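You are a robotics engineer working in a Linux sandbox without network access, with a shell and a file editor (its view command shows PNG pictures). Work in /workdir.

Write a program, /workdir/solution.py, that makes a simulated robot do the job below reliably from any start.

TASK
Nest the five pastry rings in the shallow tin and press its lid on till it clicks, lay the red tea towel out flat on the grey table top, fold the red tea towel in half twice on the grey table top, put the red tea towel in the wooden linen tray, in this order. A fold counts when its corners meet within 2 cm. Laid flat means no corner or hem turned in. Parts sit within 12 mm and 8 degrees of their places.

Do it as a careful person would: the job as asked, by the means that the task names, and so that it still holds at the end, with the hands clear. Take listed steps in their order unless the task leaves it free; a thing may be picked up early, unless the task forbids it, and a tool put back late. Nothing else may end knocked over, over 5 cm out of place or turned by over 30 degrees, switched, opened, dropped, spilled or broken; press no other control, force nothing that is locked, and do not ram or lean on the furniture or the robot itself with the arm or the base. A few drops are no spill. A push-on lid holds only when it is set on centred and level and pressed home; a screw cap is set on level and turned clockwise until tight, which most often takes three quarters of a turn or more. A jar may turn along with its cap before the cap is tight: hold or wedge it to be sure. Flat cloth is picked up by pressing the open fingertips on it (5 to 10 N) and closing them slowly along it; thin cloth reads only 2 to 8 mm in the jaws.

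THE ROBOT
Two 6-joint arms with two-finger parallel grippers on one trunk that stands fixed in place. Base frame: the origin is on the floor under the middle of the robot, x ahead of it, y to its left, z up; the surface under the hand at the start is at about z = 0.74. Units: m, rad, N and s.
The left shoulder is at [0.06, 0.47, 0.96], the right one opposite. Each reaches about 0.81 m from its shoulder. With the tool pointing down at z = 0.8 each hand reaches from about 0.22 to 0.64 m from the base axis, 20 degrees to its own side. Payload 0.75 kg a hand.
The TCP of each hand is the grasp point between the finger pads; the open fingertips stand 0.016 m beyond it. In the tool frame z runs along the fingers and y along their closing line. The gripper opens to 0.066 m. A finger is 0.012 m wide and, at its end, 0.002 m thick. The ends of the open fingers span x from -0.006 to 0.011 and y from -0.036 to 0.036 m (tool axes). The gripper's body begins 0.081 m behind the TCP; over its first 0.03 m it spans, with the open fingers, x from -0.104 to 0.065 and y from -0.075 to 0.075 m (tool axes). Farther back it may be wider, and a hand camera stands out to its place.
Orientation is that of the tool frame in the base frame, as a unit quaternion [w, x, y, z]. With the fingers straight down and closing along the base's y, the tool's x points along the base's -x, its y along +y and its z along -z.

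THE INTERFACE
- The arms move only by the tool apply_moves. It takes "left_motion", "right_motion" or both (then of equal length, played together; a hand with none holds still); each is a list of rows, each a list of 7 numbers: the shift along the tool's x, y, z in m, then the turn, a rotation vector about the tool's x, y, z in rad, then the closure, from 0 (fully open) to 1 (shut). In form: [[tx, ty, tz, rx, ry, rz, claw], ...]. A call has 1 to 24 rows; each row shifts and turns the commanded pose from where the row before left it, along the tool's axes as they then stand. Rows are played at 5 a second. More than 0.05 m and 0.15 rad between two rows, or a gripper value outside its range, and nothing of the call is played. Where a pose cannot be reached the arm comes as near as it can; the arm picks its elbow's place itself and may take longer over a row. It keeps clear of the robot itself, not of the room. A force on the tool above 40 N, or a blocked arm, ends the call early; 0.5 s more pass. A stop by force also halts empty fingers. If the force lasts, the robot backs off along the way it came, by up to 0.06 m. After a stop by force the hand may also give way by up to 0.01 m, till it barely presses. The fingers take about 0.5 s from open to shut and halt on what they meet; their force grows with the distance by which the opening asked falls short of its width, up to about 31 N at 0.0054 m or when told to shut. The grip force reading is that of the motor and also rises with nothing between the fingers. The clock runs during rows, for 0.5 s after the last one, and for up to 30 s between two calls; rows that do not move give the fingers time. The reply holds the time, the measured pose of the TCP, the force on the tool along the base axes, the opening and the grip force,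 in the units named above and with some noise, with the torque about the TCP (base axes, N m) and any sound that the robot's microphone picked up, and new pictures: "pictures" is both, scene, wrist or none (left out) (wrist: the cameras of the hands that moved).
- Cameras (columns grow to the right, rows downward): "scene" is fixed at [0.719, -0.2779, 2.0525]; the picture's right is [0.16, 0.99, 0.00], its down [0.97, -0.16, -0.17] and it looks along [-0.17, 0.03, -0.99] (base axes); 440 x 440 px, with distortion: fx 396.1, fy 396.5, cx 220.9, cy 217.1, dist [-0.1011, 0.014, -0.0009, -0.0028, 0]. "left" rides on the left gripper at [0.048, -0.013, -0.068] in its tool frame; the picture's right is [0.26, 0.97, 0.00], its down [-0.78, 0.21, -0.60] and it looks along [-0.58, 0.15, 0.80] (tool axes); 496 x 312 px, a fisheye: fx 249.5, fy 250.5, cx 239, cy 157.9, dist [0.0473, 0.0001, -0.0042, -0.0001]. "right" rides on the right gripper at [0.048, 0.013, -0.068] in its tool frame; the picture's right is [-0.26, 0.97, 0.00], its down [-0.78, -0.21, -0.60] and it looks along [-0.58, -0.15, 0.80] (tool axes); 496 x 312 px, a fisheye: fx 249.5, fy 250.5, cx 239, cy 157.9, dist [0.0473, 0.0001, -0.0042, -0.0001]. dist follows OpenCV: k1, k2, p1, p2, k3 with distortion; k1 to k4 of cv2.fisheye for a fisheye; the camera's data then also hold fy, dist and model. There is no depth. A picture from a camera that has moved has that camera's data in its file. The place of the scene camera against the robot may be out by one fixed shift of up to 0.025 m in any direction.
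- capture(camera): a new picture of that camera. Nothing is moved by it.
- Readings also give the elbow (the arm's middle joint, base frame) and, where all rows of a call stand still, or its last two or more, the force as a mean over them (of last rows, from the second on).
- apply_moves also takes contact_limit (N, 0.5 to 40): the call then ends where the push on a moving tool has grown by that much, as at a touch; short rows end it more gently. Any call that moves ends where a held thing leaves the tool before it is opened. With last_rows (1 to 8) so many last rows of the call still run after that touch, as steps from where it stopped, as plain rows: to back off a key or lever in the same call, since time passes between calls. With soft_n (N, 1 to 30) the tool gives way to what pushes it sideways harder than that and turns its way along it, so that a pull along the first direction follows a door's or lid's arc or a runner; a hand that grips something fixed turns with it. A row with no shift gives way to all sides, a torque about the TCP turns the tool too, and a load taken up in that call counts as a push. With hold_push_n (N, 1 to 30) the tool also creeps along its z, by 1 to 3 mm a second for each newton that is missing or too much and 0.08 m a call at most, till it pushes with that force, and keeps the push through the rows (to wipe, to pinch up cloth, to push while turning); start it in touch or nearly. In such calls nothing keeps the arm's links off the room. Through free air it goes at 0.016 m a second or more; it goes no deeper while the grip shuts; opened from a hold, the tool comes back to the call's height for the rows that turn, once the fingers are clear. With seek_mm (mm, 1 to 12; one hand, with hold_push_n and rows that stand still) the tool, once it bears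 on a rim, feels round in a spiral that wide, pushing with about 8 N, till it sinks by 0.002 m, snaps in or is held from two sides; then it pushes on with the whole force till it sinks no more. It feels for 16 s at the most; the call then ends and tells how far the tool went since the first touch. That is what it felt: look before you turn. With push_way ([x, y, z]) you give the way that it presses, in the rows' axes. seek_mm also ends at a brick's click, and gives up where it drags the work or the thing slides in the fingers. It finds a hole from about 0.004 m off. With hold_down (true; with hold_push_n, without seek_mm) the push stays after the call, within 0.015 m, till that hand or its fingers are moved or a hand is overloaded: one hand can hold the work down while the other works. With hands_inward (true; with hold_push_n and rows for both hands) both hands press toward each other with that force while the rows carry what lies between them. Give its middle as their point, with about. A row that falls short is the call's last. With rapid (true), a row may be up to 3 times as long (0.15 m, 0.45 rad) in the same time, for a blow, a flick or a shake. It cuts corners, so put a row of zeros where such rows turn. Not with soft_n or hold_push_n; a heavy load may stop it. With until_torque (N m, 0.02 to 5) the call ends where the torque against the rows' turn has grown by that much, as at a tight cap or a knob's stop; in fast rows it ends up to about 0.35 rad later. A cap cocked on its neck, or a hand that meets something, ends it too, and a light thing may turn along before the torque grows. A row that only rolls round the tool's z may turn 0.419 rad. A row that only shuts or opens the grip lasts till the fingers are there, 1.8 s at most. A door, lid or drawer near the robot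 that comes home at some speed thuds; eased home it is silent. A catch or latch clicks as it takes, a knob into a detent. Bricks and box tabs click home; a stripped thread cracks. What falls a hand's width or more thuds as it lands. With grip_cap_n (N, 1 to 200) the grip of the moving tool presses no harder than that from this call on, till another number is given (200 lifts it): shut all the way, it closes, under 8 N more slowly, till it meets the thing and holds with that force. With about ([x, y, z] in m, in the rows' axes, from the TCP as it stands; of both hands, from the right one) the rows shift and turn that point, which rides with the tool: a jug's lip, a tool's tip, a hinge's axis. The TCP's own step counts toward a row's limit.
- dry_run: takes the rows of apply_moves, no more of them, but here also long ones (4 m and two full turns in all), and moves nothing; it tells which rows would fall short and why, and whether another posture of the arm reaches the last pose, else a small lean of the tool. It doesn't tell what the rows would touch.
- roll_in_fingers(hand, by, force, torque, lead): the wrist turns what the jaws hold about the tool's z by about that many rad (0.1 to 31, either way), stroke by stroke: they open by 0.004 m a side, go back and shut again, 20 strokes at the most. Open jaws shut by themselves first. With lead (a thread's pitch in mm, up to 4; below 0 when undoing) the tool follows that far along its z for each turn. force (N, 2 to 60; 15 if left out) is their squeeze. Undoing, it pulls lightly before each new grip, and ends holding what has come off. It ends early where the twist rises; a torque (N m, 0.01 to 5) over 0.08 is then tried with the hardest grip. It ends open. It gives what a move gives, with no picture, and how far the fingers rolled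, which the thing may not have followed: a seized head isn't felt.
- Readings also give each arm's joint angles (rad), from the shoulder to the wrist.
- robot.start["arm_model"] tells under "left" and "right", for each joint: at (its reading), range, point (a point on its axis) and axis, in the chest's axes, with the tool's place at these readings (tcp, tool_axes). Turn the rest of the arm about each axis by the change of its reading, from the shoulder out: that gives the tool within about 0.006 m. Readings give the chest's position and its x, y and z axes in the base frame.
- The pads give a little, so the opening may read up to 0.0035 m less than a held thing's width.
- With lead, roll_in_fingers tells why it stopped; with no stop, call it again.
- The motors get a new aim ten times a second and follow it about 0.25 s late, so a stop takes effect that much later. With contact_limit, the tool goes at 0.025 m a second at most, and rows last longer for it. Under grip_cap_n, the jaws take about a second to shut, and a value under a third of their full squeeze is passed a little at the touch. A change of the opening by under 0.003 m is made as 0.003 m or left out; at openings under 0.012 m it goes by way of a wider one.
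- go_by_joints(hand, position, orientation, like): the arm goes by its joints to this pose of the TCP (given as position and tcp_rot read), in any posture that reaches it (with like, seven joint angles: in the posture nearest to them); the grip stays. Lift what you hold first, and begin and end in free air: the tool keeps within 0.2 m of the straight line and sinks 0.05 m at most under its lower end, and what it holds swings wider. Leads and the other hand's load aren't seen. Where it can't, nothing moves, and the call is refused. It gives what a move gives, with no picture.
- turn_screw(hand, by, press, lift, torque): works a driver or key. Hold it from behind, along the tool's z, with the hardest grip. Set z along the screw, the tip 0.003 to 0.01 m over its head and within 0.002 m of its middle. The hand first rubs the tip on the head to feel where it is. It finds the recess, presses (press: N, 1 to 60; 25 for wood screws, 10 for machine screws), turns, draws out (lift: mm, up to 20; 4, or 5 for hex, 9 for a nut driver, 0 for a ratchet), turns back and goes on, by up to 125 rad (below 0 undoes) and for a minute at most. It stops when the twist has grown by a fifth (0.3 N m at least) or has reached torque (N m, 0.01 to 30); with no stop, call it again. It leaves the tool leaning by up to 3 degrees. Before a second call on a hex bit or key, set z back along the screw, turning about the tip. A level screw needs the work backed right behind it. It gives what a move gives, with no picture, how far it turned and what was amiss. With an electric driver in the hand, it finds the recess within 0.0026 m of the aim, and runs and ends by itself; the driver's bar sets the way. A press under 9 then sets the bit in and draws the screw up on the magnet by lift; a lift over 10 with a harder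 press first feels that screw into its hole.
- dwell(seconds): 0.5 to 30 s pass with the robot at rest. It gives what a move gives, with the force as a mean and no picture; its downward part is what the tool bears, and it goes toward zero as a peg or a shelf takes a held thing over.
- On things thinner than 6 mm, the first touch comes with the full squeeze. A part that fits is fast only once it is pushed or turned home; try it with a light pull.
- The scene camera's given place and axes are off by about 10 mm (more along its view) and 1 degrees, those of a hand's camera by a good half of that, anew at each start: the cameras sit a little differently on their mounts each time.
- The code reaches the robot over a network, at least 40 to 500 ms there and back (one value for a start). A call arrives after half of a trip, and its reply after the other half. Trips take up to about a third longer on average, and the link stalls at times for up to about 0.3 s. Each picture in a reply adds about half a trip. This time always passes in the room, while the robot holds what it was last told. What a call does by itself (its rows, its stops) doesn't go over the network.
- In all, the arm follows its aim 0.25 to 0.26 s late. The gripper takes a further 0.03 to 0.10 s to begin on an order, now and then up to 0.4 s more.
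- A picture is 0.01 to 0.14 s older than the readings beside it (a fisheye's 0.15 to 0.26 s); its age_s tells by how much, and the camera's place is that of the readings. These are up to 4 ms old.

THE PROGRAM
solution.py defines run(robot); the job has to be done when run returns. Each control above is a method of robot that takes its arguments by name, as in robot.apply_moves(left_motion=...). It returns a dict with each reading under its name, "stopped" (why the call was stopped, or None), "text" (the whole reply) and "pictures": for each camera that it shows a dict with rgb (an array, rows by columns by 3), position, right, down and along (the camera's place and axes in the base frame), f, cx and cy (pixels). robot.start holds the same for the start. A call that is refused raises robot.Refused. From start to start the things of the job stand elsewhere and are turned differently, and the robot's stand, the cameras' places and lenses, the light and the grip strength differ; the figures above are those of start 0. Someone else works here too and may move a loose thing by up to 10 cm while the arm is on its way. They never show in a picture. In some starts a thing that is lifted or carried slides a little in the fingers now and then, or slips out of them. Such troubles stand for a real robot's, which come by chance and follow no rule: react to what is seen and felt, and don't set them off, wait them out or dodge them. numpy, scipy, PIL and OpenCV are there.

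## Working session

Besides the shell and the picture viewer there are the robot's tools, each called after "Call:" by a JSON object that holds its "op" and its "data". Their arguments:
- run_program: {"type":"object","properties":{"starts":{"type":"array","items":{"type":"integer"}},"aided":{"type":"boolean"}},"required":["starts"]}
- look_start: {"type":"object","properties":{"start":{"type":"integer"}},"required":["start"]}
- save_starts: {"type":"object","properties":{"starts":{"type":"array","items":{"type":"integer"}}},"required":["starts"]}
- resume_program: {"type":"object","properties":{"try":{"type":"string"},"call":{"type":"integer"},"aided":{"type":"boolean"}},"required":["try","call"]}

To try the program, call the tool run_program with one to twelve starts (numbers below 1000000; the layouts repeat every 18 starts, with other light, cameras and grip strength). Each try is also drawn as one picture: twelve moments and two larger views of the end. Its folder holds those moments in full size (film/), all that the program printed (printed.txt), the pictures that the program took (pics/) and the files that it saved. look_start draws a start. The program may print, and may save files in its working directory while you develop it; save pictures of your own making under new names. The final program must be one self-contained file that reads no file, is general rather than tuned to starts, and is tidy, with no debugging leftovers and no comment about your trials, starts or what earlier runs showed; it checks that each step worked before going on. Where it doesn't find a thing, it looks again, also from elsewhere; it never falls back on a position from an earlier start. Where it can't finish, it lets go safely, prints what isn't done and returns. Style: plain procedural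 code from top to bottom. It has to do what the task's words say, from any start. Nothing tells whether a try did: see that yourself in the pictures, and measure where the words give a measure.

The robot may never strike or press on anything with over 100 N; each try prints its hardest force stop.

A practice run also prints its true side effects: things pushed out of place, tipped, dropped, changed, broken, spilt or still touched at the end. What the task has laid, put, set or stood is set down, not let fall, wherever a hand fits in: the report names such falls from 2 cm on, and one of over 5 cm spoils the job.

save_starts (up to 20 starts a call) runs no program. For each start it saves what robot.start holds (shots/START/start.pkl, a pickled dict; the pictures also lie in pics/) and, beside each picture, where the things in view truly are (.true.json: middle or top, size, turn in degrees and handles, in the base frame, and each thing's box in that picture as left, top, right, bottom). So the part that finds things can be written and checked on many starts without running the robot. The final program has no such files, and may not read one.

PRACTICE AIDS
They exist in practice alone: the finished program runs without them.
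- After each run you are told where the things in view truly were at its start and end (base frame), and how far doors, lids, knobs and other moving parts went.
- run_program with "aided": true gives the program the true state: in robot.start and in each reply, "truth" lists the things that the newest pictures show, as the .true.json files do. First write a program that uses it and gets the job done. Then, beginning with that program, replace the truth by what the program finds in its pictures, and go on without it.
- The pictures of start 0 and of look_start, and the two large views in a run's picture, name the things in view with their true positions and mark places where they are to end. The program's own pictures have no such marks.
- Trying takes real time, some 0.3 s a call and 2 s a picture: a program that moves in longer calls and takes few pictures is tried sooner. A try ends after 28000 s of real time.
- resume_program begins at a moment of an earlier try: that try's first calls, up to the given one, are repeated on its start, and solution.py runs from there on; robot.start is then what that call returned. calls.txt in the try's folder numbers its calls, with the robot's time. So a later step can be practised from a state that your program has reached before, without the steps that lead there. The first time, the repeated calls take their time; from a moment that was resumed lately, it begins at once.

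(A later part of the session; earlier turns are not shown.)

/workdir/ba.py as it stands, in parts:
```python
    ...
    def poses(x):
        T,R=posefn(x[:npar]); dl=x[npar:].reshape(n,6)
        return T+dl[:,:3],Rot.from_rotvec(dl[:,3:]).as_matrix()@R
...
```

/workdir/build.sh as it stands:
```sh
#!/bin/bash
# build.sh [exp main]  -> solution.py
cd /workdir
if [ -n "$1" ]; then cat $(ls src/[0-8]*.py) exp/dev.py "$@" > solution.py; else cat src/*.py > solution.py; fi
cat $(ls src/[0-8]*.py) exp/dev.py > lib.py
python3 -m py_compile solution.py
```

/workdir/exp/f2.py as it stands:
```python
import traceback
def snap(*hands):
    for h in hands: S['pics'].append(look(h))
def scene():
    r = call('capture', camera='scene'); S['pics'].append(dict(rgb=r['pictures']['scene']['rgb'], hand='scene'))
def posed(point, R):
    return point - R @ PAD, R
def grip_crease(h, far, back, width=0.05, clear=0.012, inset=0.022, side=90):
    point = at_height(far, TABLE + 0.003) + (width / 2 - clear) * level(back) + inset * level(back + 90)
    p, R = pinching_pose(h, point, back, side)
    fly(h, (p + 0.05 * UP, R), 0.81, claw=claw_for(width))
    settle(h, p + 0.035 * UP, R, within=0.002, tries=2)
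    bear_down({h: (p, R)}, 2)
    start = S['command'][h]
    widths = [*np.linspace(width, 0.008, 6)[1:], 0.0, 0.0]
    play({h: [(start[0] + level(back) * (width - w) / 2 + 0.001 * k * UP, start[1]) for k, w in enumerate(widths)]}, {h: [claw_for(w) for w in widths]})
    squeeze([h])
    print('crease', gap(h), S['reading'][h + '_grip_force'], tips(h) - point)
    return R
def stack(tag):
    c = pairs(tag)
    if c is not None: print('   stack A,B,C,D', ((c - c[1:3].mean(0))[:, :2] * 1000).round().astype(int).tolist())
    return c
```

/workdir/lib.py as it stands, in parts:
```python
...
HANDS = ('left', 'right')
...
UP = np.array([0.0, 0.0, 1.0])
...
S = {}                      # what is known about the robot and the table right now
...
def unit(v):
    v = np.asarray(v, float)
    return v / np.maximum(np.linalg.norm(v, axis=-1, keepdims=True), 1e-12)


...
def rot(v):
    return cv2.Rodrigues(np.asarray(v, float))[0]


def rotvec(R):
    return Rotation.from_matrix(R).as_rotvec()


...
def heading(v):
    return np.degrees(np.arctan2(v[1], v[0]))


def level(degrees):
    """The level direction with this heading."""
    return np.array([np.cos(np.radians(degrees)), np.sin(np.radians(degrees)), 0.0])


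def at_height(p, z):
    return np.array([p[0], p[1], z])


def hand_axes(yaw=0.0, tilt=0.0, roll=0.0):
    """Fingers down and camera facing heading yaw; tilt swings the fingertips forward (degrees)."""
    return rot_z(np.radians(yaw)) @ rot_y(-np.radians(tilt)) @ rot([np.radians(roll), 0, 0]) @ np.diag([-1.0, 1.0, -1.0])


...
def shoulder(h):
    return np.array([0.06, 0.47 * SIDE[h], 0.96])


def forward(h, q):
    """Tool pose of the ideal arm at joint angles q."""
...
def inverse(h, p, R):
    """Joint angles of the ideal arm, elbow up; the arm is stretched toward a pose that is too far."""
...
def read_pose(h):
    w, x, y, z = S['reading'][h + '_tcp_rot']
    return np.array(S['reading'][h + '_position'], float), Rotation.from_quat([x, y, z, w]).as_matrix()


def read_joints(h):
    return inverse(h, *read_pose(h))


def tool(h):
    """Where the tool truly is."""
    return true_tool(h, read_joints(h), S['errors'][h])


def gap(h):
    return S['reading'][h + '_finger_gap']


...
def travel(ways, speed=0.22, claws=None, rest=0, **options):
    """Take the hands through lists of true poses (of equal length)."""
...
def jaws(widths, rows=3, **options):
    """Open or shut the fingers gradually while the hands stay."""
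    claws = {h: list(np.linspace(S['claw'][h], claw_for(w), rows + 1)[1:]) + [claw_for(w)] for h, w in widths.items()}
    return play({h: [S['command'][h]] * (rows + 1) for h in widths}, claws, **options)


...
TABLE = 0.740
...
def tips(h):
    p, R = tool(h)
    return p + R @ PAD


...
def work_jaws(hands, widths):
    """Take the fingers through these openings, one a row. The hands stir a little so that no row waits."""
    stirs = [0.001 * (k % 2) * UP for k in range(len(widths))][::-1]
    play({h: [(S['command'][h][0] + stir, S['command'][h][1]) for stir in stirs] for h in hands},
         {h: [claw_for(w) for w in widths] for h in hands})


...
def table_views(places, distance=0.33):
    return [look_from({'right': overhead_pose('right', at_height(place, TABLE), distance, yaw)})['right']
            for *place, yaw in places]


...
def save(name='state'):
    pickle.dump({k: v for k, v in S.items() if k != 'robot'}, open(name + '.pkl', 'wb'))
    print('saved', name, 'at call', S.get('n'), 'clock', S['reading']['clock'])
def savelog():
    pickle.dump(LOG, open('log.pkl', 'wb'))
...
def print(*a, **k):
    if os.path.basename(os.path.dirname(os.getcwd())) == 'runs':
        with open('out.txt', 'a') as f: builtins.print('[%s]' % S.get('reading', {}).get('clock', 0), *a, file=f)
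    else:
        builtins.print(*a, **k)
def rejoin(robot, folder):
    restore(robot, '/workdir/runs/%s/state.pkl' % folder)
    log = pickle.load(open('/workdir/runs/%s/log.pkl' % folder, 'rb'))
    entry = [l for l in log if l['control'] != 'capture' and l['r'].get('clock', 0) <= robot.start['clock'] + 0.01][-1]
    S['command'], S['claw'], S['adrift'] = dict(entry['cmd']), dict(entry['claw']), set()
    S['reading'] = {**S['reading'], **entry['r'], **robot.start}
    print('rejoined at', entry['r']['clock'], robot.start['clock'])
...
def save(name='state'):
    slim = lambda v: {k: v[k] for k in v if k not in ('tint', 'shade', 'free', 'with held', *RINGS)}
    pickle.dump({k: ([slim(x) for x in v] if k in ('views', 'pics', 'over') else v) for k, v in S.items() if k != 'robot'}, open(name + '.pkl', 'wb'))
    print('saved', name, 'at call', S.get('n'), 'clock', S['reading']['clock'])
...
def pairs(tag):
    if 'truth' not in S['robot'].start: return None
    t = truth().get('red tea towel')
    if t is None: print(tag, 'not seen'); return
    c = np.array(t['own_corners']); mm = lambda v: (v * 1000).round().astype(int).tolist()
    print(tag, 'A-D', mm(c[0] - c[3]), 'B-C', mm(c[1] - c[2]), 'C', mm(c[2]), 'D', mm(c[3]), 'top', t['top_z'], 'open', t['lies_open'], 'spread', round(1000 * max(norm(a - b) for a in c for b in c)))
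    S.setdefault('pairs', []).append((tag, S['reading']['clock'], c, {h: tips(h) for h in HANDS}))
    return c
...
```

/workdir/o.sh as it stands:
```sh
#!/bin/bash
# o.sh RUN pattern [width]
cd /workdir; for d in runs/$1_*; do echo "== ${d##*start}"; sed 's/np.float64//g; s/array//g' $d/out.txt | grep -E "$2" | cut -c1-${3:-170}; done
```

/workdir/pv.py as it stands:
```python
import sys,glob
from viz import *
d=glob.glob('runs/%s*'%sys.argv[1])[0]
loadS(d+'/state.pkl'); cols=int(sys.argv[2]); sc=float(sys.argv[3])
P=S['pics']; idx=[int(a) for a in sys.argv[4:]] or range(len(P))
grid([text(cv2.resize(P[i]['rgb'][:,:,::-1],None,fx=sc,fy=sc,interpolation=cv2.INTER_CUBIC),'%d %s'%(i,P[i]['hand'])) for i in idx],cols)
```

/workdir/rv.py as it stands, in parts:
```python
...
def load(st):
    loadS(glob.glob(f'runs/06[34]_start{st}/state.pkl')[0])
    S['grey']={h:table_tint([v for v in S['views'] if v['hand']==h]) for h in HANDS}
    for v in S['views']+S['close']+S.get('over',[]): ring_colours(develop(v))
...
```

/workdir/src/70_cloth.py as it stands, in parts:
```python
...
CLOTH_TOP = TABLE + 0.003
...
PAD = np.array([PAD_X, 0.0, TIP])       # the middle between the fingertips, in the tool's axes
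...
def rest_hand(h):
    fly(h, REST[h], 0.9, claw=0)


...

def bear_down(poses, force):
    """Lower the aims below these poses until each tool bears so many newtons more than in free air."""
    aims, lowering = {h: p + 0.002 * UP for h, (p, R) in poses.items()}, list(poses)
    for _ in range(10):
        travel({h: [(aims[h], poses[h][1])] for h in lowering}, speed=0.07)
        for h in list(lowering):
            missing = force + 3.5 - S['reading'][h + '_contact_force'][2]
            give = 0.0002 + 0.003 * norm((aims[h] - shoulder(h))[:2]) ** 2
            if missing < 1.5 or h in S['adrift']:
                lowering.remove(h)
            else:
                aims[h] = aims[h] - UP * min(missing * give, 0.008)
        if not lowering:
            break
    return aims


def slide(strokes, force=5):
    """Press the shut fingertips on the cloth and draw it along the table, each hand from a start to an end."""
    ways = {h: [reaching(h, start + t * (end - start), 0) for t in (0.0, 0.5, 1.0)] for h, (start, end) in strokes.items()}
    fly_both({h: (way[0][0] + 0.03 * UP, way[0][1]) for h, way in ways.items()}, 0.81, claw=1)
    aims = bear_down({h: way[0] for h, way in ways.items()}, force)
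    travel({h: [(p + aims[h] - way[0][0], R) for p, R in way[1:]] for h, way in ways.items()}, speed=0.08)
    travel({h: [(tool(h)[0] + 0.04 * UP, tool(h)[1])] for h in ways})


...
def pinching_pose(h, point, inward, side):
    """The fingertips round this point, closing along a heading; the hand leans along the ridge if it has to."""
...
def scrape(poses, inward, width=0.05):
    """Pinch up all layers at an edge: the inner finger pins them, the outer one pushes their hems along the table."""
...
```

```bash
cd /workdir && cat > t81.py <<'E'
import glob,pickle
from lib import *
def jac(h,q):
    p,R=forward(h,q); J=np.zeros((6,6))
    for i in range(6):
        d=np.zeros(6); d[i]=1e-5; p2,R2=forward(h,q+d); J[:3,i]=(p2-p)/1e-5; J[3:,i]=rotvec(R2@R.T)/1e-5
    return J
for f in sorted(glob.glob('runs/075_*/log.pkl'))[:6]:
    L=[l for l in pickle.load(open(f,'rb')) if l['control']=='apply_moves']
    for h in HANDS:
        X=[];Y=[];prev=None
        for l in L:
            S['reading']=l['r']; q=read_joints(h); qc=inverse(h,*l['cmd'][h])
            W=np.r_[l['r'][h+'_contact_force'],l['r'][h+'_ft_torque']]
            cur=(q,jac(h,q).T@W,q-qc,read_pose(h)[0][2])
            if prev and np.abs(q-prev[0]).max()<0.08 and cur[3]<0.78 and not l['r']['stopped']:
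                X.append(cur[1]-prev[1]); Y.append(cur[2]-prev[2])
            prev=cur
        X=np.array(X);Y=np.array(Y); out=[]
        for i in range(6):
            c=least_squares(lambda c:(c[0]*X[:,i]-Y[:,i])*1000,[0.004],loss='cauchy',f_scale=1.0).x[0]; r=Y[:,i]-c*X[:,i]
            out.append('k%.0f r%.1f/%.1f'%(1/c,1000*np.median(np.abs(r)),1000*np.median(np.abs(Y[:,i]))))
        print(f[5:16],h,len(X),' | '.join(out))
E
python3 t81.py
```

```text
075_start36 left 33 k285 r1.5/1.2 | k-20447 r5.7/5.6 | k273 r7.4/4.2 | k90 r2.2/3.2 | k-594 r4.5/4.7 | k67 r2.6/2.8
075_start36 right 34 k907 r2.9/2.9 | k-8290 r2.8/2.6 | k281 r2.1/4.8 | k-64 r4.1/4.6 | k331 r4.1/4.9 | k38 r5.4/5.3
075_start37 left 73 k1373 r1.7/1.6 | k377 r3.2/4.3 | k408 r3.1/4.2 | k69 r2.4/3.1 | k288 r4.8/5.4 | k87 r3.0/2.8
075_start37 right 68 k128 r2.0/1.1 | k2741 r1.4/1.2 | k271 r1.8/1.9 | k113 r2.7/2.8 | k234 r2.4/2.5 | k365 r2.7/2.8
075_start38 left 73 k3592 r1.9/1.9 | k590 r4.3/4.1 | k1287 r4.8/5.6 | k307 r3.4/3.2 | k2093 r5.4/4.8 | k33 r2.1/3.2
075_start38 right 71 k637 r1.7/1.8 | k373 r1.9/3.5 | k294 r2.1/3.6 | k2119 r2.4/2.4 | k254 r3.4/4.2 | k171 r3.6/3.4
075_start39 left 59 k1208 r1.9/1.9 | k2969 r5.3/5.1 | k663 r4.8/3.8 | k105 r1.8/2.1 | k939 r4.0/4.1 | k92 r2.6/2.6
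075_start39 right 57 k108 r1.8/2.1 | k6090 r1.4/1.5 | k327 r2.2/2.6 | k55 r4.1/4.0 | k196 r2.8/3.3 | k-158 r5.0/4.9
075_start40 left 59 k-9380 r1.6/1.6 | k516 r3.8/5.6 | k401 r4.9/6.7 | k182 r2.7/2.5 | k478 r4.6/5.6 | k82 r2.2/2.2
075_start40 right 64 k418 r1.5/1.3 | k354 r2.1/2.8 | k309 r2.2/2.8 | k91 r2.1/2.8 | k215 r4.0/3.9 | k-61 r2.6/3.0
075_start41 left 67 k782 r2.0/2.2 | k731 r2.2/2.2 | k391 r2.2/2.6 | k166 r3.4/3.5 | k267 r3.1/3.4 | k89 r2.3/2.3
075_start41 right 71 k411 r1.8/1.7 | k-119066 r2.5/2.5 | k249 r1.9/4.9 | k51 r3.6/3.8 | k1959 r3.9/4.3 | k48 r3.5/4.5
```

```bash
cd /workdir && cat > t82.py <<'E'
import glob,pickle,sys
from lib import *
f=glob.glob('runs/%s*/log.pkl'%sys.argv[1])[0]; h=sys.argv[2]; t0,t1=float(sys.argv[3]),float(sys.argv[4])
S.update(pickle.load(open(f.replace('log','state'),'rb')))
for l in pickle.load(open(f,'rb')):
    if l['control']!='apply_moves' or not t0<=l['r']['clock']<=t1: continue
    S['reading']=l['r']; q=read_joints(h); qc=inverse(h,*l['cmd'][h])
    print(l['r']['clock'],'tips',(tips(h)*1000).round(1),'cmd-read',((l['cmd'][h][0]-read_pose(h)[0])*1000).round(1),'dq',((qc-q)*1000).round().astype(int),'F',l['r'][h+'_contact_force'],'gap',gap(h))
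E
python3 t82.py 076 right 98 119; python3 t82.py 076 right 133 152
```

```text
100.2 tips [ 489.8 -286.   783.6] cmd-read [-3.7 -1.4 -6.2] dq [ 0 10  7  0 -1 -2] F [0.2, -1.0, 2.3] gap 0.066
101.7 tips [ 488.9 -285.3  761.7] cmd-read [-4.1 -0.2 -4.2] dq [ 5  4 11 -5 -5  2] F [0.2, -0.9, 3.0] gap 0.066
102.9 tips [ 490.2 -287.   763.4] cmd-read [ 1.7 -1.   7.4] dq [ -3 -22  12  -1 -10   2] F [6.1, 2.8, -5.0] gap 0.066
104.5 tips [ 490.  -284.3  745.7] cmd-read [-2.9 -4.2 -5.6] dq [-5 10  4 -2  3  2] F [1.8, 1.0, 2.9] gap 0.066
106.2 tips [ 493.2 -285.9  741.7] cmd-read [ 0.9 -3.  -5.5] dq [ -5  11   1  -4 -11   5] F [-8.3, -3.7, 6.5] gap 0.062
107.5 tips [ 495.7 -284.8  741.4] cmd-read [ -9.3  -1.9 -13. ] dq [ 5 20 17 -3 -8  4] F [-3.8, -2.6, 14.8] gap 0.062
108.3 tips [ 495.7 -284.6  742.5] cmd-read [ -9.1  -2.5 -14.3] dq [ -1  25  13  11  -3 -12] F [-5.8, -3.8, 14.4] gap 0.062
109.3 tips [ 496.9 -284.2  742.9] cmd-read [-10.8  -2.1 -14.4] dq [  9  17  29 -11 -22  11] F [2.6, -0.3, 17.3] gap 0.062
110.4 tips [ 496.3 -284.2  741.9] cmd-read [ -9.8  -2.4 -13.5] dq [ 3 21 17  3 -5 -9] F [-3.3, -2.8, 12.0] gap 0.0617
111.2 tips [ 496.1 -284.1  741.6] cmd-read [ -9.6  -2.6 -13.2] dq [ 2 22 14  4  0 -3] F [-5.2, -2.4, 11.9] gap 0.062
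114.4 tips [ 496.9 -284.4  741.6] cmd-read [-10.4  -2.3 -13.2] dq [ 4 19 19  1 -5 -1] F [5.6, 1.2, 11.1] gap 0.0037
115.4 tips [ 496.8 -284.3  741.6] cmd-read [-10.3  -2.4 -13.2] dq [ 4 19 19  1 -5 -1] F [1.0, 0.0, 11.4] gap 0.0043
116.4 tips [ 496.8 -284.2  741.6] cmd-read [-10.3  -2.5 -13.2] dq [ 4 19 19  1 -5 -1] F [-0.1, 0.1, 12.1] gap 0.003
118.2 tips [ 490.5 -285.4  761.7] cmd-read [-1.   0.4  7.6] dq [  3 -25  17  -3  -7   2] F [9.8, 3.7, -4.9] gap 0.0027
134.8 tips [ 414.9 -146.4  780.1] cmd-read [-3.  -0.  -2.4] dq [ 2  2  6  6 -2 -7] F [-2.2, -3.1, 1.9] gap 0.0437
136.2 tips [ 414.8 -145.7  760.7] cmd-read [-5.4  2.1 -2.7] dq [ 8  0 10  9 -7 -5] F [-2.0, -3.0, 2.4] gap 0.0437
137.6 tips [ 414.9 -144.4  763.2] cmd-read [ 0.7  6.1 11.4] dq [  6 -25   3   6  -7   0] F [1.0, -0.2, -4.9] gap 0.0437
139.4 tips [ 415.5 -143.6  746.5] cmd-read [-2.5 -3.2 -4.8] dq [ -4   5  11   8  -5 -10] F [-4.9, -3.7, 4.5] gap 0.0437
140.7 tips [ 417.9 -141.5  745.6] cmd-read [-3.6  0.7 -7.3] dq [  5  11   7   4 -15  -3] F [-6.9, -6.9, 9.2] gap 0.0437
141.9 tips [ 419.6 -140.2  744.9] cmd-read [ -5.9  -7.1 -11.6] dq [-4 15 20  6 -7 -4] F [3.8, 5.0, 12.4] gap 0.0437
142.7 tips [ 419.6 -140.2  744.9] cmd-read [ -5.7  -7.4 -11.5] dq [ -8  13  22  12 -10 -11] F [3.1, 2.7, 11.2] gap 0.0437
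143.5 tips [ 419.2 -140.8  746.2] cmd-read [ -5.8  -6.  -13. ] dq [ 1 23  9 -6  2 -1] F [-4.9, -4.8, 13.2] gap 0.0437
144.3 tips [ 419.6 -140.   744.5] cmd-read [ -5.8  -7.4 -11.2] dq [ -8  13  22  14  -8 -15] F [2.0, 3.1, 11.6] gap 0.0437
145.2 tips [ 419.5 -140.   744.6] cmd-read [ -5.7  -7.6 -11.3] dq [ -8  11  27  13 -15 -13] F [0.1, 1.2, 10.6] gap 0.0437
148.2 tips [ 423.  -144.7  743.8] cmd-read [ -9.1  -2.9 -10.5] dq [ 4 12 20 11 -8 -6] F [-0.7, -1.7, 9.3] gap 0.002
149.2 tips [ 422.8 -143.7  743.8] cmd-read [ -8.9  -3.8 -10.4] dq [ 4 13 19  8 -3 -4] F [5.4, 3.0, 9.4] gap 0.004
150.3 tips [ 422.6 -144.1  743.8] cmd-read [ -8.7  -3.5 -10.5] dq [ 2 13 19 13 -5 -8] F [-1.8, -4.0, 8.7] gap 0.0013
```

```bash
cd /workdir && python3 pv.py 076 2 1.9 2 7 11 12
```

```text
(no output)
```

View /workdir/v/a.png

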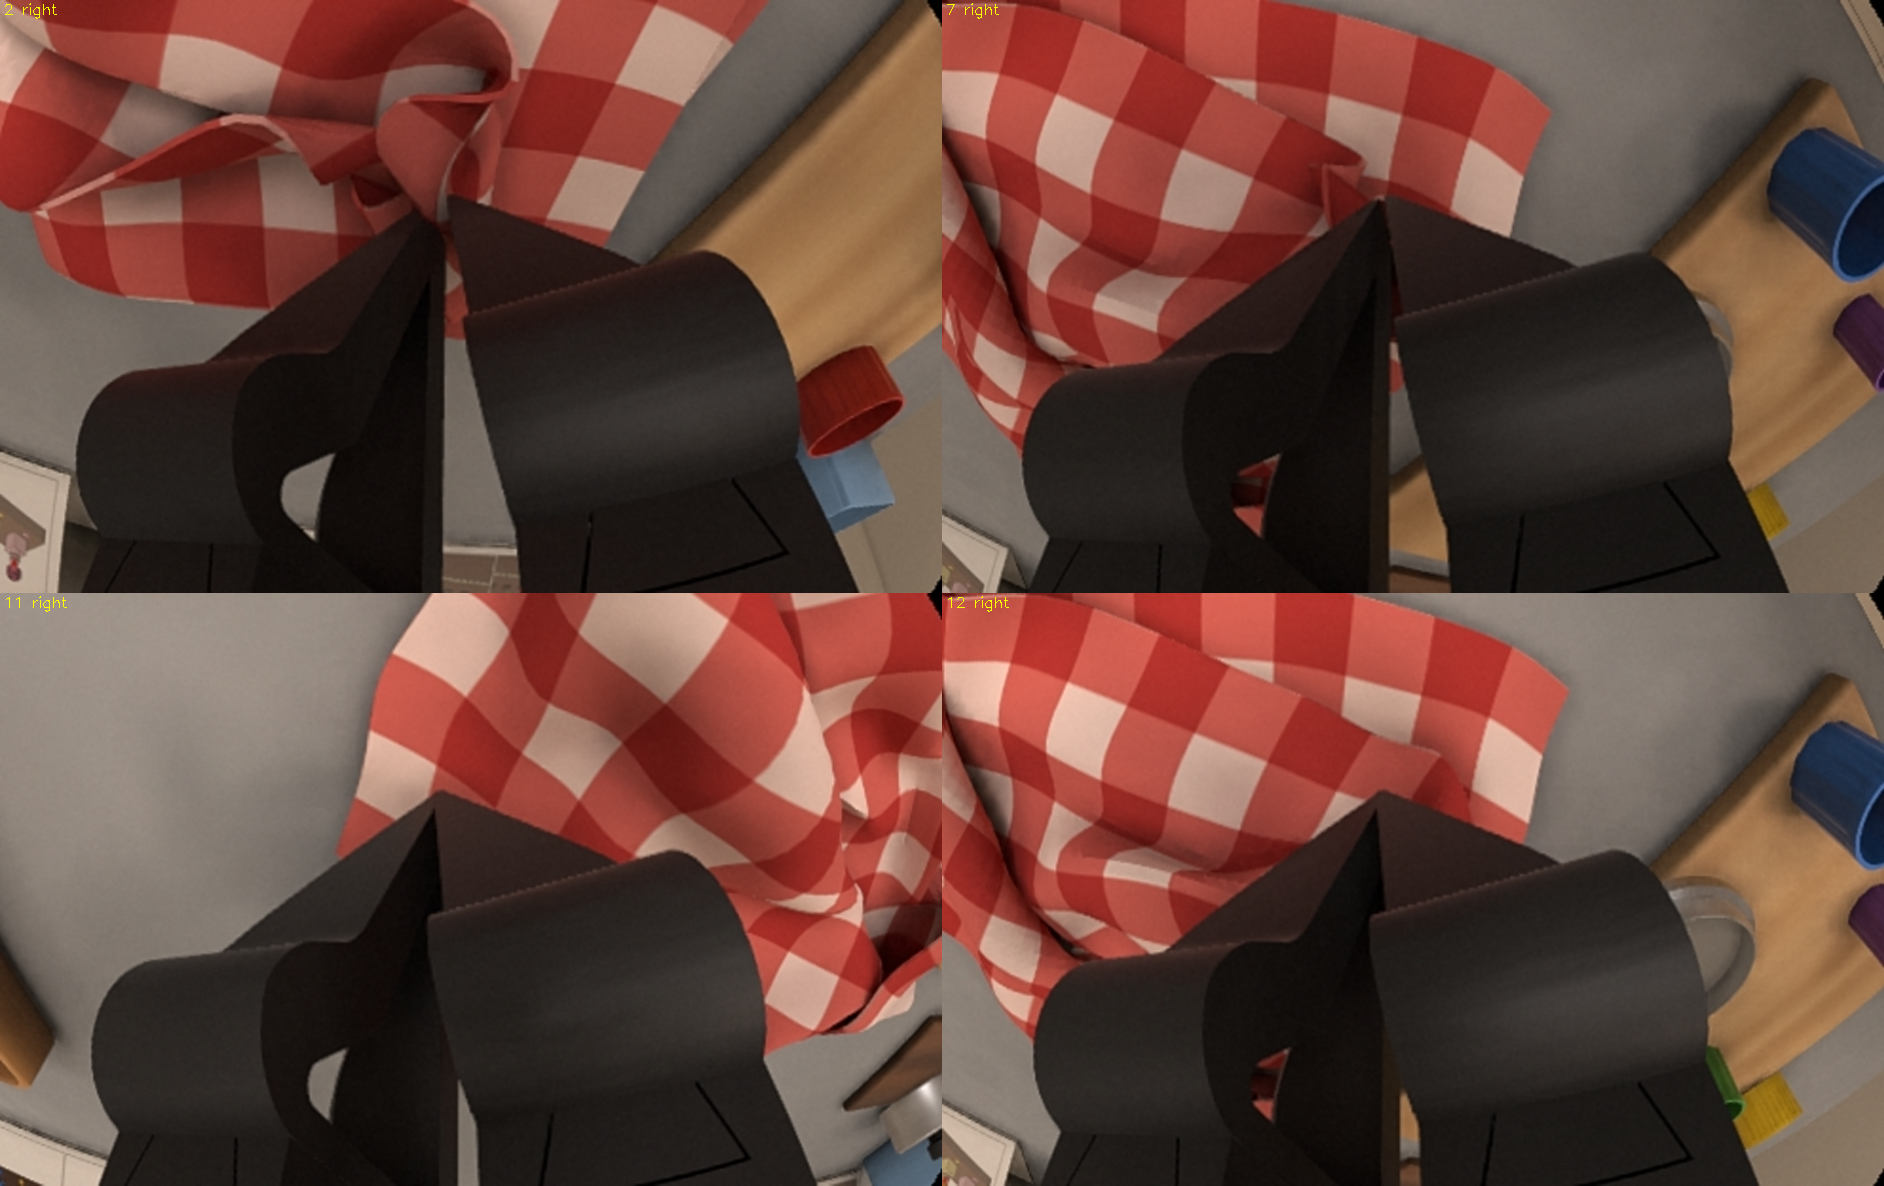

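```bash
cd /workdir && python3 - <<'E'
import re
s=open('src/70_cloth.py').read()
a=s.index('def bear_down'); b=s.index('def slide(')
s=s[:a]+'''def bear_down(poses, force):
    """Lower the aims below these poses until each tool bears so many newtons more than in free air.
    The soft joints would let the fingertips slide away from the shoulder, so the aims also come in."""
    aims, lowering = {h: p.copy() for h, (p, R) in poses.items()}, list(poses)
    for _ in range(10):
        travel({h: [(aims[h], poses[h][1])] for h in lowering}, speed=0.07)
        for h in list(lowering):
            missing = min(force + 3.5 - S['reading'][h + '_contact_force'][2], 8)
            outward = at_height(aims[h] - shoulder(h), 0)
            if missing < 1.5 or h in S['adrift']:
                lowering.remove(h)
            else:
                astray = at_height(tips(h) - poses[h][0] - poses[h][1] @ PAD, 0)
                aims[h] = aims[h] - 0.6 * astray - missing * (0.0006 * unit(outward) + (0.0002 + 0.003 * outward @ outward) * UP)
        if not lowering:
            break
    return aims


'''+s[b:]
open('src/70_cloth.py','w').write(s)
E
cat > exp/g2.py <<'E'
import traceback
def variant(base): return int(os.path.basename(os.getcwd())[:3]) - base
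def posed(point, R): return point - R @ PAD, R
def look_over(point, yaw=20, distance=0.27):
    S['pics'] += table_views([(point[0], point[1], yaw)], distance)
    return S['pics'][-1]
def tipped(R, axis, degrees): return rot(np.radians(degrees) * axis) @ R
def rel(tag, ref=3):
    c = pairs(tag)
    if c is not None: print('     from D: A,B,C', ((c - c[ref]) * 1000).round().astype(int).tolist()[:3], 'tips', ((tips('right') - c[ref]) * 1000).round())
    return c
E
cat > exp/e58.py <<'E'
def run(robot):
    rejoin(robot, '075_start47'); S['pics'] = []; S['charts'] = []; S['limit'] = 300; h = 'right'
    try:
        c = pairs('start')
        D, C = at_height(c[3], CLOTH_TOP), at_height(c[2], CLOTH_TOP)
        rest_hand('left')
        way = heading(D - C); left, ahead = level(way), level(way - 90)
        point = C + 0.031 * left + 0.015 * ahead
        pose = pinching_pose(h, point, way, -90)
        scrape({h: pose}, {h: left}, 0.066)
        c = rel('scraped'); snap(h)
        D = at_height(c[3], CLOTH_TOP); R = pose[1]
        start = at_height(tips(h), TABLE); end = at_height(D, TABLE) - 0.07 * left + 0.015 * ahead
        arc = [(0.1, 0.06, 0), (0.3, 0.105, 0), (0.5, 0.12, 0), (0.7, 0.105, -10), (0.9, 0.06, -20), (1.0, 0.025, -25)]
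        travel({h: [posed(start + t * (end - start) + z * UP, tipped(R, ahead, a)) for t, z, a in arc]}, speed=0.15, rest=1)
        rel('over'); snap(h); scene()
        R = tipped(R, ahead, -25)
        jaws({h: 0.016}, rows=2); rel('open'); snap(h)
        travel({h: [posed(end + 0.02 * left + 0.016 * UP, R), posed(end + 0.085 * left + 0.014 * UP, R), posed(end + 0.085 * left + 0.09 * UP, R)]}, speed=0.08)
        rel('wiped'); look_over((D + C) / 2 + [0.12, 0.03, 0]); scene()
    except Exception:
        print(traceback.format_exc()[-600:])
    save(); savelog()
E
./build.sh exp/f2.py exp/g2.py exp/e58.py
```

```text
(no output)
```

Call:
{"op": "resume_program", "data": {"try": "075_start47", "call": 48, "aided": true}}

```text
start 47: the program ran to its end; ended at 131 s after 33 calls; force stops 0; side effects: none; picture: runs/077_start47/film.png
truly, at the start (base frame, m): shallow tin middle [0.332, 0.1, 0.759], turned 13.0 degrees; purple pastry ring middle [0.261, 0.174, 0.767], turned -63.0 degrees; blue pastry ring middle [0.249, 0.092, 0.767], turned -169.0 degrees; green pastry ring middle [0.375, 0.183, 0.767], turned -49.0 degrees; yellow pastry ring middle [0.377, 0.275, 0.762], turned -71.0 degrees; red pastry ring middle [0.484, 0.217, 0.767], turned 163.0 degrees; deep tin lid middle [0.629, 0.218, 0.771], turned -122.0 degrees; red tea towel middle [0.437, -0.121, 0.757], its own corners [[0.315, -0.047, 0.77], [0.35, -0.241, 0.741], [0.578, -0.209, 0.755], [0.561, -0.054, 0.741]], 25% lying open; grey table top top [0.598, -0.123, 0.74], turned -90.0 degrees; linen tray top [0.441, -0.479, 0.746], turned -88.0 degrees; pastry board middle [0.363, 0.165, 0.746], turned -92.0 degrees; wooden linen tray middle [0.441, -0.479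, 0.757], turned -88.0 degrees; wooden coaster middle [0.583, 0.167, 0.744], turned -92.0 degrees
truly, at the end (base frame, m): shallow tin middle [0.332, 0.1, 0.759], turned 13.0 degrees; purple pastry ring middle [0.261, 0.174, 0.767], turned -63.0 degrees; blue pastry ring middle [0.249, 0.092, 0.767], turned -169.0 degrees; green pastry ring middle [0.375, 0.183, 0.767], turned -49.0 degrees; yellow pastry ring middle [0.377, 0.275, 0.762], turned -71.0 degrees; red pastry ring middle [0.484, 0.217, 0.767], turned 163.0 degrees; deep tin lid middle [0.629, 0.218, 0.771], turned -122.0 degrees; red tea towel middle [0.367, -0.065, 0.748], its own corners [[0.289, 0.072, 0.742], [0.262, -0.004, 0.769], [0.275, -0.005, 0.747], [0.3, 0.071, 0.741]], 32% lying open; grey table top top [0.598, -0.123, 0.74], turned -90.0 degrees; linen tray top [0.441, -0.479, 0.746], turned -88.0 degrees; pastry board middle [0.363, 0.165, 0.746], turned -92.0 degrees; wooden coaster middle [0.583, 0.167, 0.744], turned -92.0 degrees; wooden linen tray middle [0.441, -0.479, 0.757], turned -88.0 degrees; blue washing tub middle [0.651, 0.38, 0.772], turned -91.0 degrees
```

```bash
cd /workdir; ./o.sh 077 . 200; python3 pv.py 077 4 0.8
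```

```text
== 47
[89.7] rejoined at 89.6 89.7
[89.7] start A-D [1, -1, 2] B-C [-2, 22, 1] C [281, -299, 741] D [297, 52, 741] top 0.766 open 0.48 spread 351
[104.8] steps {'right': (1.3)} off [([ 1.3, -2.5, -0.9])]
[106.7]  scrape right 0.046 pin moved -3.6 up -0.3 -0.0 12.9
[108.9]  scrape right 0.027 pin moved -2.2 up -0.2 -0.0 16.7
[111.3] a move fell short: stopped in row 4 (right hand): the held thing left the tool; the commanded pose is now the measured one
[111.3]  scrape right 0.0077 pin moved 0.1 up 0.6 0.2 2.2
[114.2] scraped [('right', 0.003, 24.6)]
[114.2] scraped A-D [-10, 3, 1] B-C [1, 3, 32] C [285, -241, 770] D [291, 46, 741] top 0.802 open 0.46 spread 293
[114.2]      from D: A,B,C [[-10, 3, 1], [-5, -284, 61], [-6, -287, 29]] tips [   8. -288.   26.]
[117.9] over A-D [-9, 3, 2] B-C [0, 17, 27] C [288, -23, 764] D [293, 52, 741] top 0.798 open 0.31 spread 81
[117.9]      from D: A,B,C [[-9, 3, 2], [-5, -58, 50], [-5, -75, 23]] tips [  9. -78.  19.]
[125.4] open A-D [-9, 3, 2] B-C [-2, 18, 29] C [287, -25, 764] D [293, 52, 741] top 0.794 open 0.31 spread 83
[125.4]      from D: A,B,C [[-9, 3, 2], [-8, -59, 52], [-6, -77, 23]] tips [  9. -77.  19.]
[126.8] a move fell short: ['row 2 (row 2: joint 2 at its end (1 is at the shoulder); short by 0.01 m and 0.0 rad)']
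[126.8] wiped A-D [-9, 3, 2] B-C [-2, 15, 26] C [288, -15, 762] D [293, 52, 741] top 0.795 open 0.31 spread 73
[126.8]      from D: A,B,C [[-9, 3, 2], [-7, -52, 47], [-5, -67, 21]] tips [  9. -71.  15.]
[130.8] saved state at call 151 clock 130.8
```

View /workdir/v/a.png

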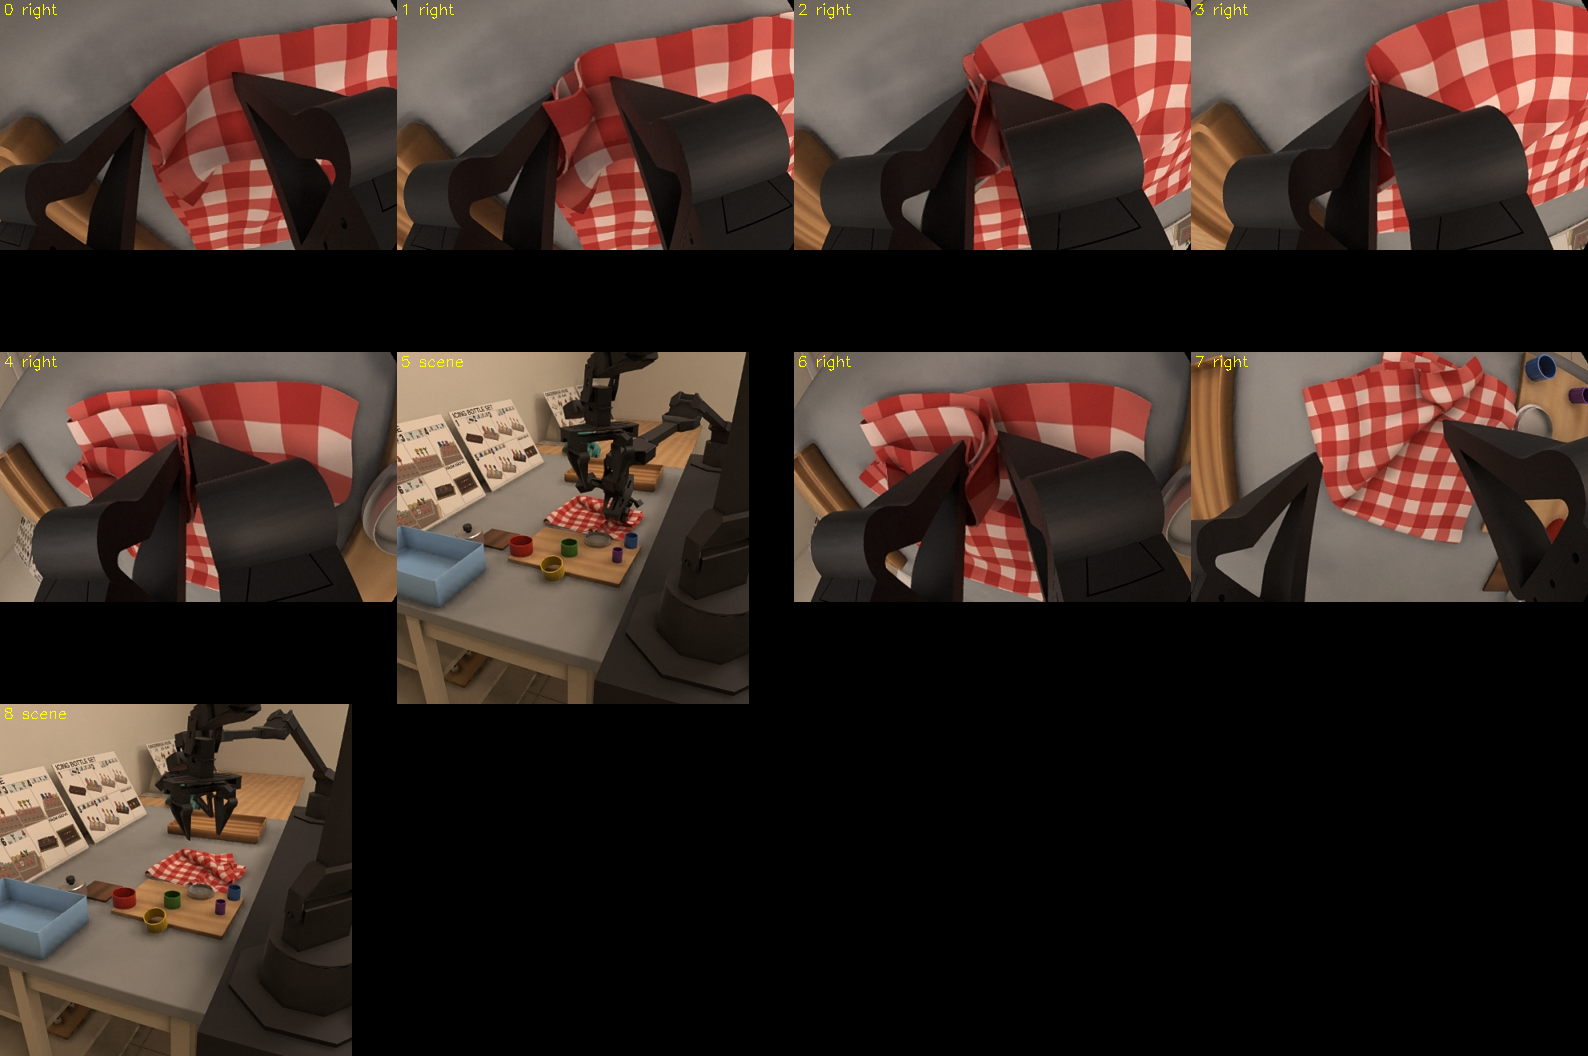

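```bash
cd /workdir && grep -n '114\.2\|113\.' runs/077_start47/calls.txt | head; cat > exp/e58.py <<'E'
def run(robot):
    rejoin(robot, '077_start47'); S['pics'] = []; S['charts'] = []; S['limit'] = 300; h = 'right'; n = variant(78)
    try:
        c = rel('scraped')
        D = at_height(c[3], CLOTH_TOP); way = 87.4; left, ahead = level(way), level(way - 90); R = hand_axes(way + 90)
        R = R if R[:, 0] @ tool(h)[1][:, 0] > 0 else hand_axes(way - 90)
        short, z, width, wipe = [(0.066, 0.022, 0.016, 0.014), (0.055, 0.045, 0.066, 0), (0.066, 0.022, 0.008, 0.009), (0.05, 0.028, 0.066, 0.016)][n]
        start = at_height(tips(h), TABLE); end = at_height(D, TABLE) - short * left + 0.015 * ahead
        arc = [(0.1, 0.06), (0.3, 0.105), (0.5, 0.12), (0.7, 0.105), (0.9, 0.06), (1.0, z)]
        travel({h: [posed(start + t * (end - start) + u * UP, R) for t, u in arc]}, speed=0.15, rest=1)
        rel('over')
        work_jaws([h], [width] * 3); rel('open'); snap(h)
        if wipe:
            travel({h: [posed(end + 0.02 * left + (wipe + 0.002) * UP, R), posed(end + 0.04 * left + wipe * UP, R)]}, speed=0.08); rel('half'); snap(h)
            if width > 0.03: work_jaws([h], [0.01])
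            travel({h: [posed(end + 0.085 * left + wipe * UP, R)]}, speed=0.08, claws={h: 1 if width > 0.03 else S['claw'][h]})
        travel({h: [(tool(h)[0] + 0.08 * UP, R)]}, speed=0.1)
        rel('wiped'); snap(h); look_over(D + [0.08, -0.08, 0], distance=0.25)
    except Exception:
        print(traceback.format_exc()[-600:])
    save(); savelog()
E
./build.sh exp/f2.py exp/g2.py exp/e58.py
```

```text
67:67 114.2 s apply_moves
```

Call:
{"op": "resume_program", "data": {"try": "077_start47", "call": 67, "aided": true}}

```text
start 47: the program ran to its end; ended at 129 s after 14 calls; force stops 0; side effects: none; picture: runs/078_start47/film.png
truly, at the start (base frame, m): shallow tin middle [0.332, 0.1, 0.759], turned 13.0 degrees; purple pastry ring middle [0.261, 0.174, 0.767], turned -63.0 degrees; blue pastry ring middle [0.249, 0.092, 0.767], turned -169.0 degrees; green pastry ring middle [0.375, 0.183, 0.767], turned -49.0 degrees; yellow pastry ring middle [0.377, 0.275, 0.762], turned -71.0 degrees; red pastry ring middle [0.484, 0.217, 0.767], turned 163.0 degrees; deep tin lid middle [0.629, 0.218, 0.771], turned -122.0 degrees; red tea towel middle [0.437, -0.121, 0.757], its own corners [[0.315, -0.047, 0.77], [0.35, -0.241, 0.741], [0.578, -0.209, 0.755], [0.561, -0.054, 0.741]], 25% lying open; grey table top top [0.598, -0.123, 0.74], turned -90.0 degrees; linen tray top [0.441, -0.479, 0.746], turned -88.0 degrees; pastry board middle [0.363, 0.165, 0.746], turned -92.0 degrees; wooden linen tray middle [0.441, -0.479, 0.757], turned -88.0 degrees; wooden coaster middle [0.583, 0.167, 0.744], turned -92.0 degrees
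truly, at the end (base frame, m): shallow tin middle [0.334, 0.11, 0.759], turned 10.0 degrees; purple pastry ring middle [0.262, 0.18, 0.767], turned -64.0 degrees; blue pastry ring middle [0.249, 0.097, 0.767], turned -169.0 degrees; green pastry ring middle [0.377, 0.187, 0.767], turned -50.0 degrees; yellow pastry ring middle [0.379, 0.28, 0.762], turned -71.0 degrees; red pastry ring middle [0.486, 0.22, 0.767], turned 162.0 degrees; deep tin lid middle [0.629, 0.218, 0.771], turned -122.0 degrees; red tea towel middle [0.361, -0.038, 0.749], its own corners [[0.277, 0.079, 0.746], [0.298, 0.073, 0.775], [0.288, 0.061, 0.749], [0.306, 0.077, 0.741]], 29% lying open; grey table top top [0.598, -0.123, 0.74], turned -90.0 degrees; linen tray top [0.441, -0.479, 0.746], turned -88.0 degrees; pastry board middle [0.364, 0.17, 0.746], turned -93.0 degrees; wooden coaster middle [0.583, 0.167, 0.744], turned -92.0 degrees; blue washing tub middle [0.651, 0.38, 0.772], turned -91.0 degrees
```

Call:
{"op": "resume_program", "data": {"try": "077_start47", "call": 67, "aided": true}}

```text
start 47: the program ran to its end; ended at 125 s after 10 calls; force stops 0; side effects: none; picture: runs/079_start47/film.png
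truly, at the start (base frame, m): shallow tin middle [0.332, 0.1, 0.759], turned 13.0 degrees; purple pastry ring middle [0.261, 0.174, 0.767], turned -63.0 degrees; blue pastry ring middle [0.249, 0.092, 0.767], turned -169.0 degrees; green pastry ring middle [0.375, 0.183, 0.767], turned -49.0 degrees; yellow pastry ring middle [0.377, 0.275, 0.762], turned -71.0 degrees; red pastry ring middle [0.484, 0.217, 0.767], turned 163.0 degrees; deep tin lid middle [0.629, 0.218, 0.771], turned -122.0 degrees; red tea towel middle [0.437, -0.121, 0.757], its own corners [[0.315, -0.047, 0.77], [0.35, -0.241, 0.741], [0.578, -0.209, 0.755], [0.561, -0.054, 0.741]], 25% lying open; grey table top top [0.598, -0.123, 0.74], turned -90.0 degrees; linen tray top [0.441, -0.479, 0.746], turned -88.0 degrees; pastry board middle [0.363, 0.165, 0.746], turned -92.0 degrees; wooden linen tray middle [0.441, -0.479, 0.757], turned -88.0 degrees; wooden coaster middle [0.583, 0.167, 0.744], turned -92.0 degrees
truly, at the end (base frame, m): shallow tin middle [0.332, 0.1, 0.759], turned 13.0 degrees; purple pastry ring middle [0.261, 0.174, 0.767], turned -63.0 degrees; blue pastry ring middle [0.249, 0.092, 0.767], turned -169.0 degrees; green pastry ring middle [0.375, 0.183, 0.767], turned -49.0 degrees; yellow pastry ring middle [0.377, 0.275, 0.762], turned -71.0 degrees; red pastry ring middle [0.484, 0.217, 0.767], turned 163.0 degrees; deep tin lid middle [0.629, 0.218, 0.771], turned -122.0 degrees; red tea towel middle [0.364, -0.067, 0.749], its own corners [[0.285, 0.065, 0.743], [0.268, 0.017, 0.763], [0.264, -0.014, 0.743], [0.295, 0.061, 0.741]], 31% lying open; grey table top top [0.598, -0.123, 0.74], turned -90.0 degrees; linen tray top [0.441, -0.479, 0.746],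 turned -88.0 degrees; pastry board middle [0.363, 0.165, 0.746], turned -92.0 degrees; wooden coaster middle [0.583, 0.167, 0.744], turned -92.0 degrees; blue washing tub middle [0.651, 0.38, 0.772], turned -91.0 degrees
```

Call:
{"op": "resume_program", "data": {"try": "077_start47", "call": 67, "aided": true}}

```text
start 47: the program ran to its end; ended at 130 s after 14 calls; force stops 0; side effects: none; picture: runs/080_start47/film.png
truly, at the start (base frame, m): shallow tin middle [0.332, 0.1, 0.759], turned 13.0 degrees; purple pastry ring middle [0.261, 0.174, 0.767], turned -63.0 degrees; blue pastry ring middle [0.249, 0.092, 0.767], turned -169.0 degrees; green pastry ring middle [0.375, 0.183, 0.767], turned -49.0 degrees; yellow pastry ring middle [0.377, 0.275, 0.762], turned -71.0 degrees; red pastry ring middle [0.484, 0.217, 0.767], turned 163.0 degrees; deep tin lid middle [0.629, 0.218, 0.771], turned -122.0 degrees; red tea towel middle [0.437, -0.121, 0.757], its own corners [[0.315, -0.047, 0.77], [0.35, -0.241, 0.741], [0.578, -0.209, 0.755], [0.561, -0.054, 0.741]], 25% lying open; grey table top top [0.598, -0.123, 0.74], turned -90.0 degrees; linen tray top [0.441, -0.479, 0.746], turned -88.0 degrees; pastry board middle [0.363, 0.165, 0.746], turned -92.0 degrees; wooden linen tray middle [0.441, -0.479, 0.757], turned -88.0 degrees; wooden coaster middle [0.583, 0.167, 0.744], turned -92.0 degrees
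truly, at the end (base frame, m): shallow tin middle [0.333, 0.109, 0.759], turned 12.0 degrees; purple pastry ring middle [0.262, 0.178, 0.767], turned -64.0 degrees; blue pastry ring middle [0.249, 0.096, 0.767], turned -169.0 degrees; green pastry ring middle [0.376, 0.186, 0.767], turned -50.0 degrees; yellow pastry ring middle [0.379, 0.279, 0.762], turned -71.0 degrees; red pastry ring middle [0.485, 0.22, 0.767], turned 162.0 degrees; deep tin lid middle [0.629, 0.218, 0.771], turned -122.0 degrees; red tea towel middle [0.351, -0.022, 0.751], its own corners [[0.296, 0.097, 0.757], [0.281, 0.063, 0.791], [0.288, 0.081, 0.769], [0.31, 0.076, 0.747]], 28% lying open; grey table top top [0.598, -0.123, 0.74], turned -90.0 degrees; linen tray top [0.441, -0.479, 0.746], turned -88.0 degrees; pastry board middle [0.364, 0.169, 0.746], turned -93.0 degrees; wooden coaster middle [0.583, 0.167, 0.744], turned -92.0 degrees; blue washing tub middle [0.651, 0.38, 0.772], turned -91.0 degrees
```

Call:
{"op": "resume_program", "data": {"try": "077_start47", "call": 67, "aided": true}}

```text
start 47: the program ran to its end; ended at 136 s after 16 calls; force stops 0; side effects: none; picture: runs/081_start47/film.png
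truly, at the start (base frame, m): shallow tin middle [0.332, 0.1, 0.759], turned 13.0 degrees; purple pastry ring middle [0.261, 0.174, 0.767], turned -63.0 degrees; blue pastry ring middle [0.249, 0.092, 0.767], turned -169.0 degrees; green pastry ring middle [0.375, 0.183, 0.767], turned -49.0 degrees; yellow pastry ring middle [0.377, 0.275, 0.762], turned -71.0 degrees; red pastry ring middle [0.484, 0.217, 0.767], turned 163.0 degrees; deep tin lid middle [0.629, 0.218, 0.771], turned -122.0 degrees; red tea towel middle [0.437, -0.121, 0.757], its own corners [[0.315, -0.047, 0.77], [0.35, -0.241, 0.741], [0.578, -0.209, 0.755], [0.561, -0.054, 0.741]], 25% lying open; grey table top top [0.598, -0.123, 0.74], turned -90.0 degrees; linen tray top [0.441, -0.479, 0.746], turned -88.0 degrees; pastry board middle [0.363, 0.165, 0.746], turned -92.0 degrees; wooden linen tray middle [0.441, -0.479, 0.757], turned -88.0 degrees; wooden coaster middle [0.583, 0.167, 0.744], turned -92.0 degrees
truly, at the end (base frame, m): shallow tin middle [0.334, 0.113, 0.759], turned 13.0 degrees; purple pastry ring middle [0.263, 0.182, 0.767], turned -64.0 degrees; blue pastry ring middle [0.249, 0.1, 0.767], turned -170.0 degrees; green pastry ring middle [0.378, 0.189, 0.767], turned -50.0 degrees; yellow pastry ring middle [0.38, 0.282, 0.762], turned -71.0 degrees; red pastry ring middle [0.487, 0.222, 0.767], turned 162.0 degrees; deep tin lid middle [0.629, 0.218, 0.771], turned -122.0 degrees; red tea towel middle [0.362, -0.016, 0.751], its own corners [[0.294, 0.072, 0.741], [0.282, 0.112, 0.785], [0.286, 0.101, 0.775], [0.301, 0.08, 0.741]], 25% lying open; grey table top top [0.598, -0.123, 0.74], turned -90.0 degrees; linen tray top [0.441, -0.479, 0.746], turned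 -88.0 degrees; pastry board middle [0.365, 0.172, 0.746], turned -93.0 degrees; wooden coaster middle [0.583, 0.167, 0.744], turned -92.0 degrees; blue washing tub middle [0.651, 0.38, 0.772], turned -91.0 degrees
```

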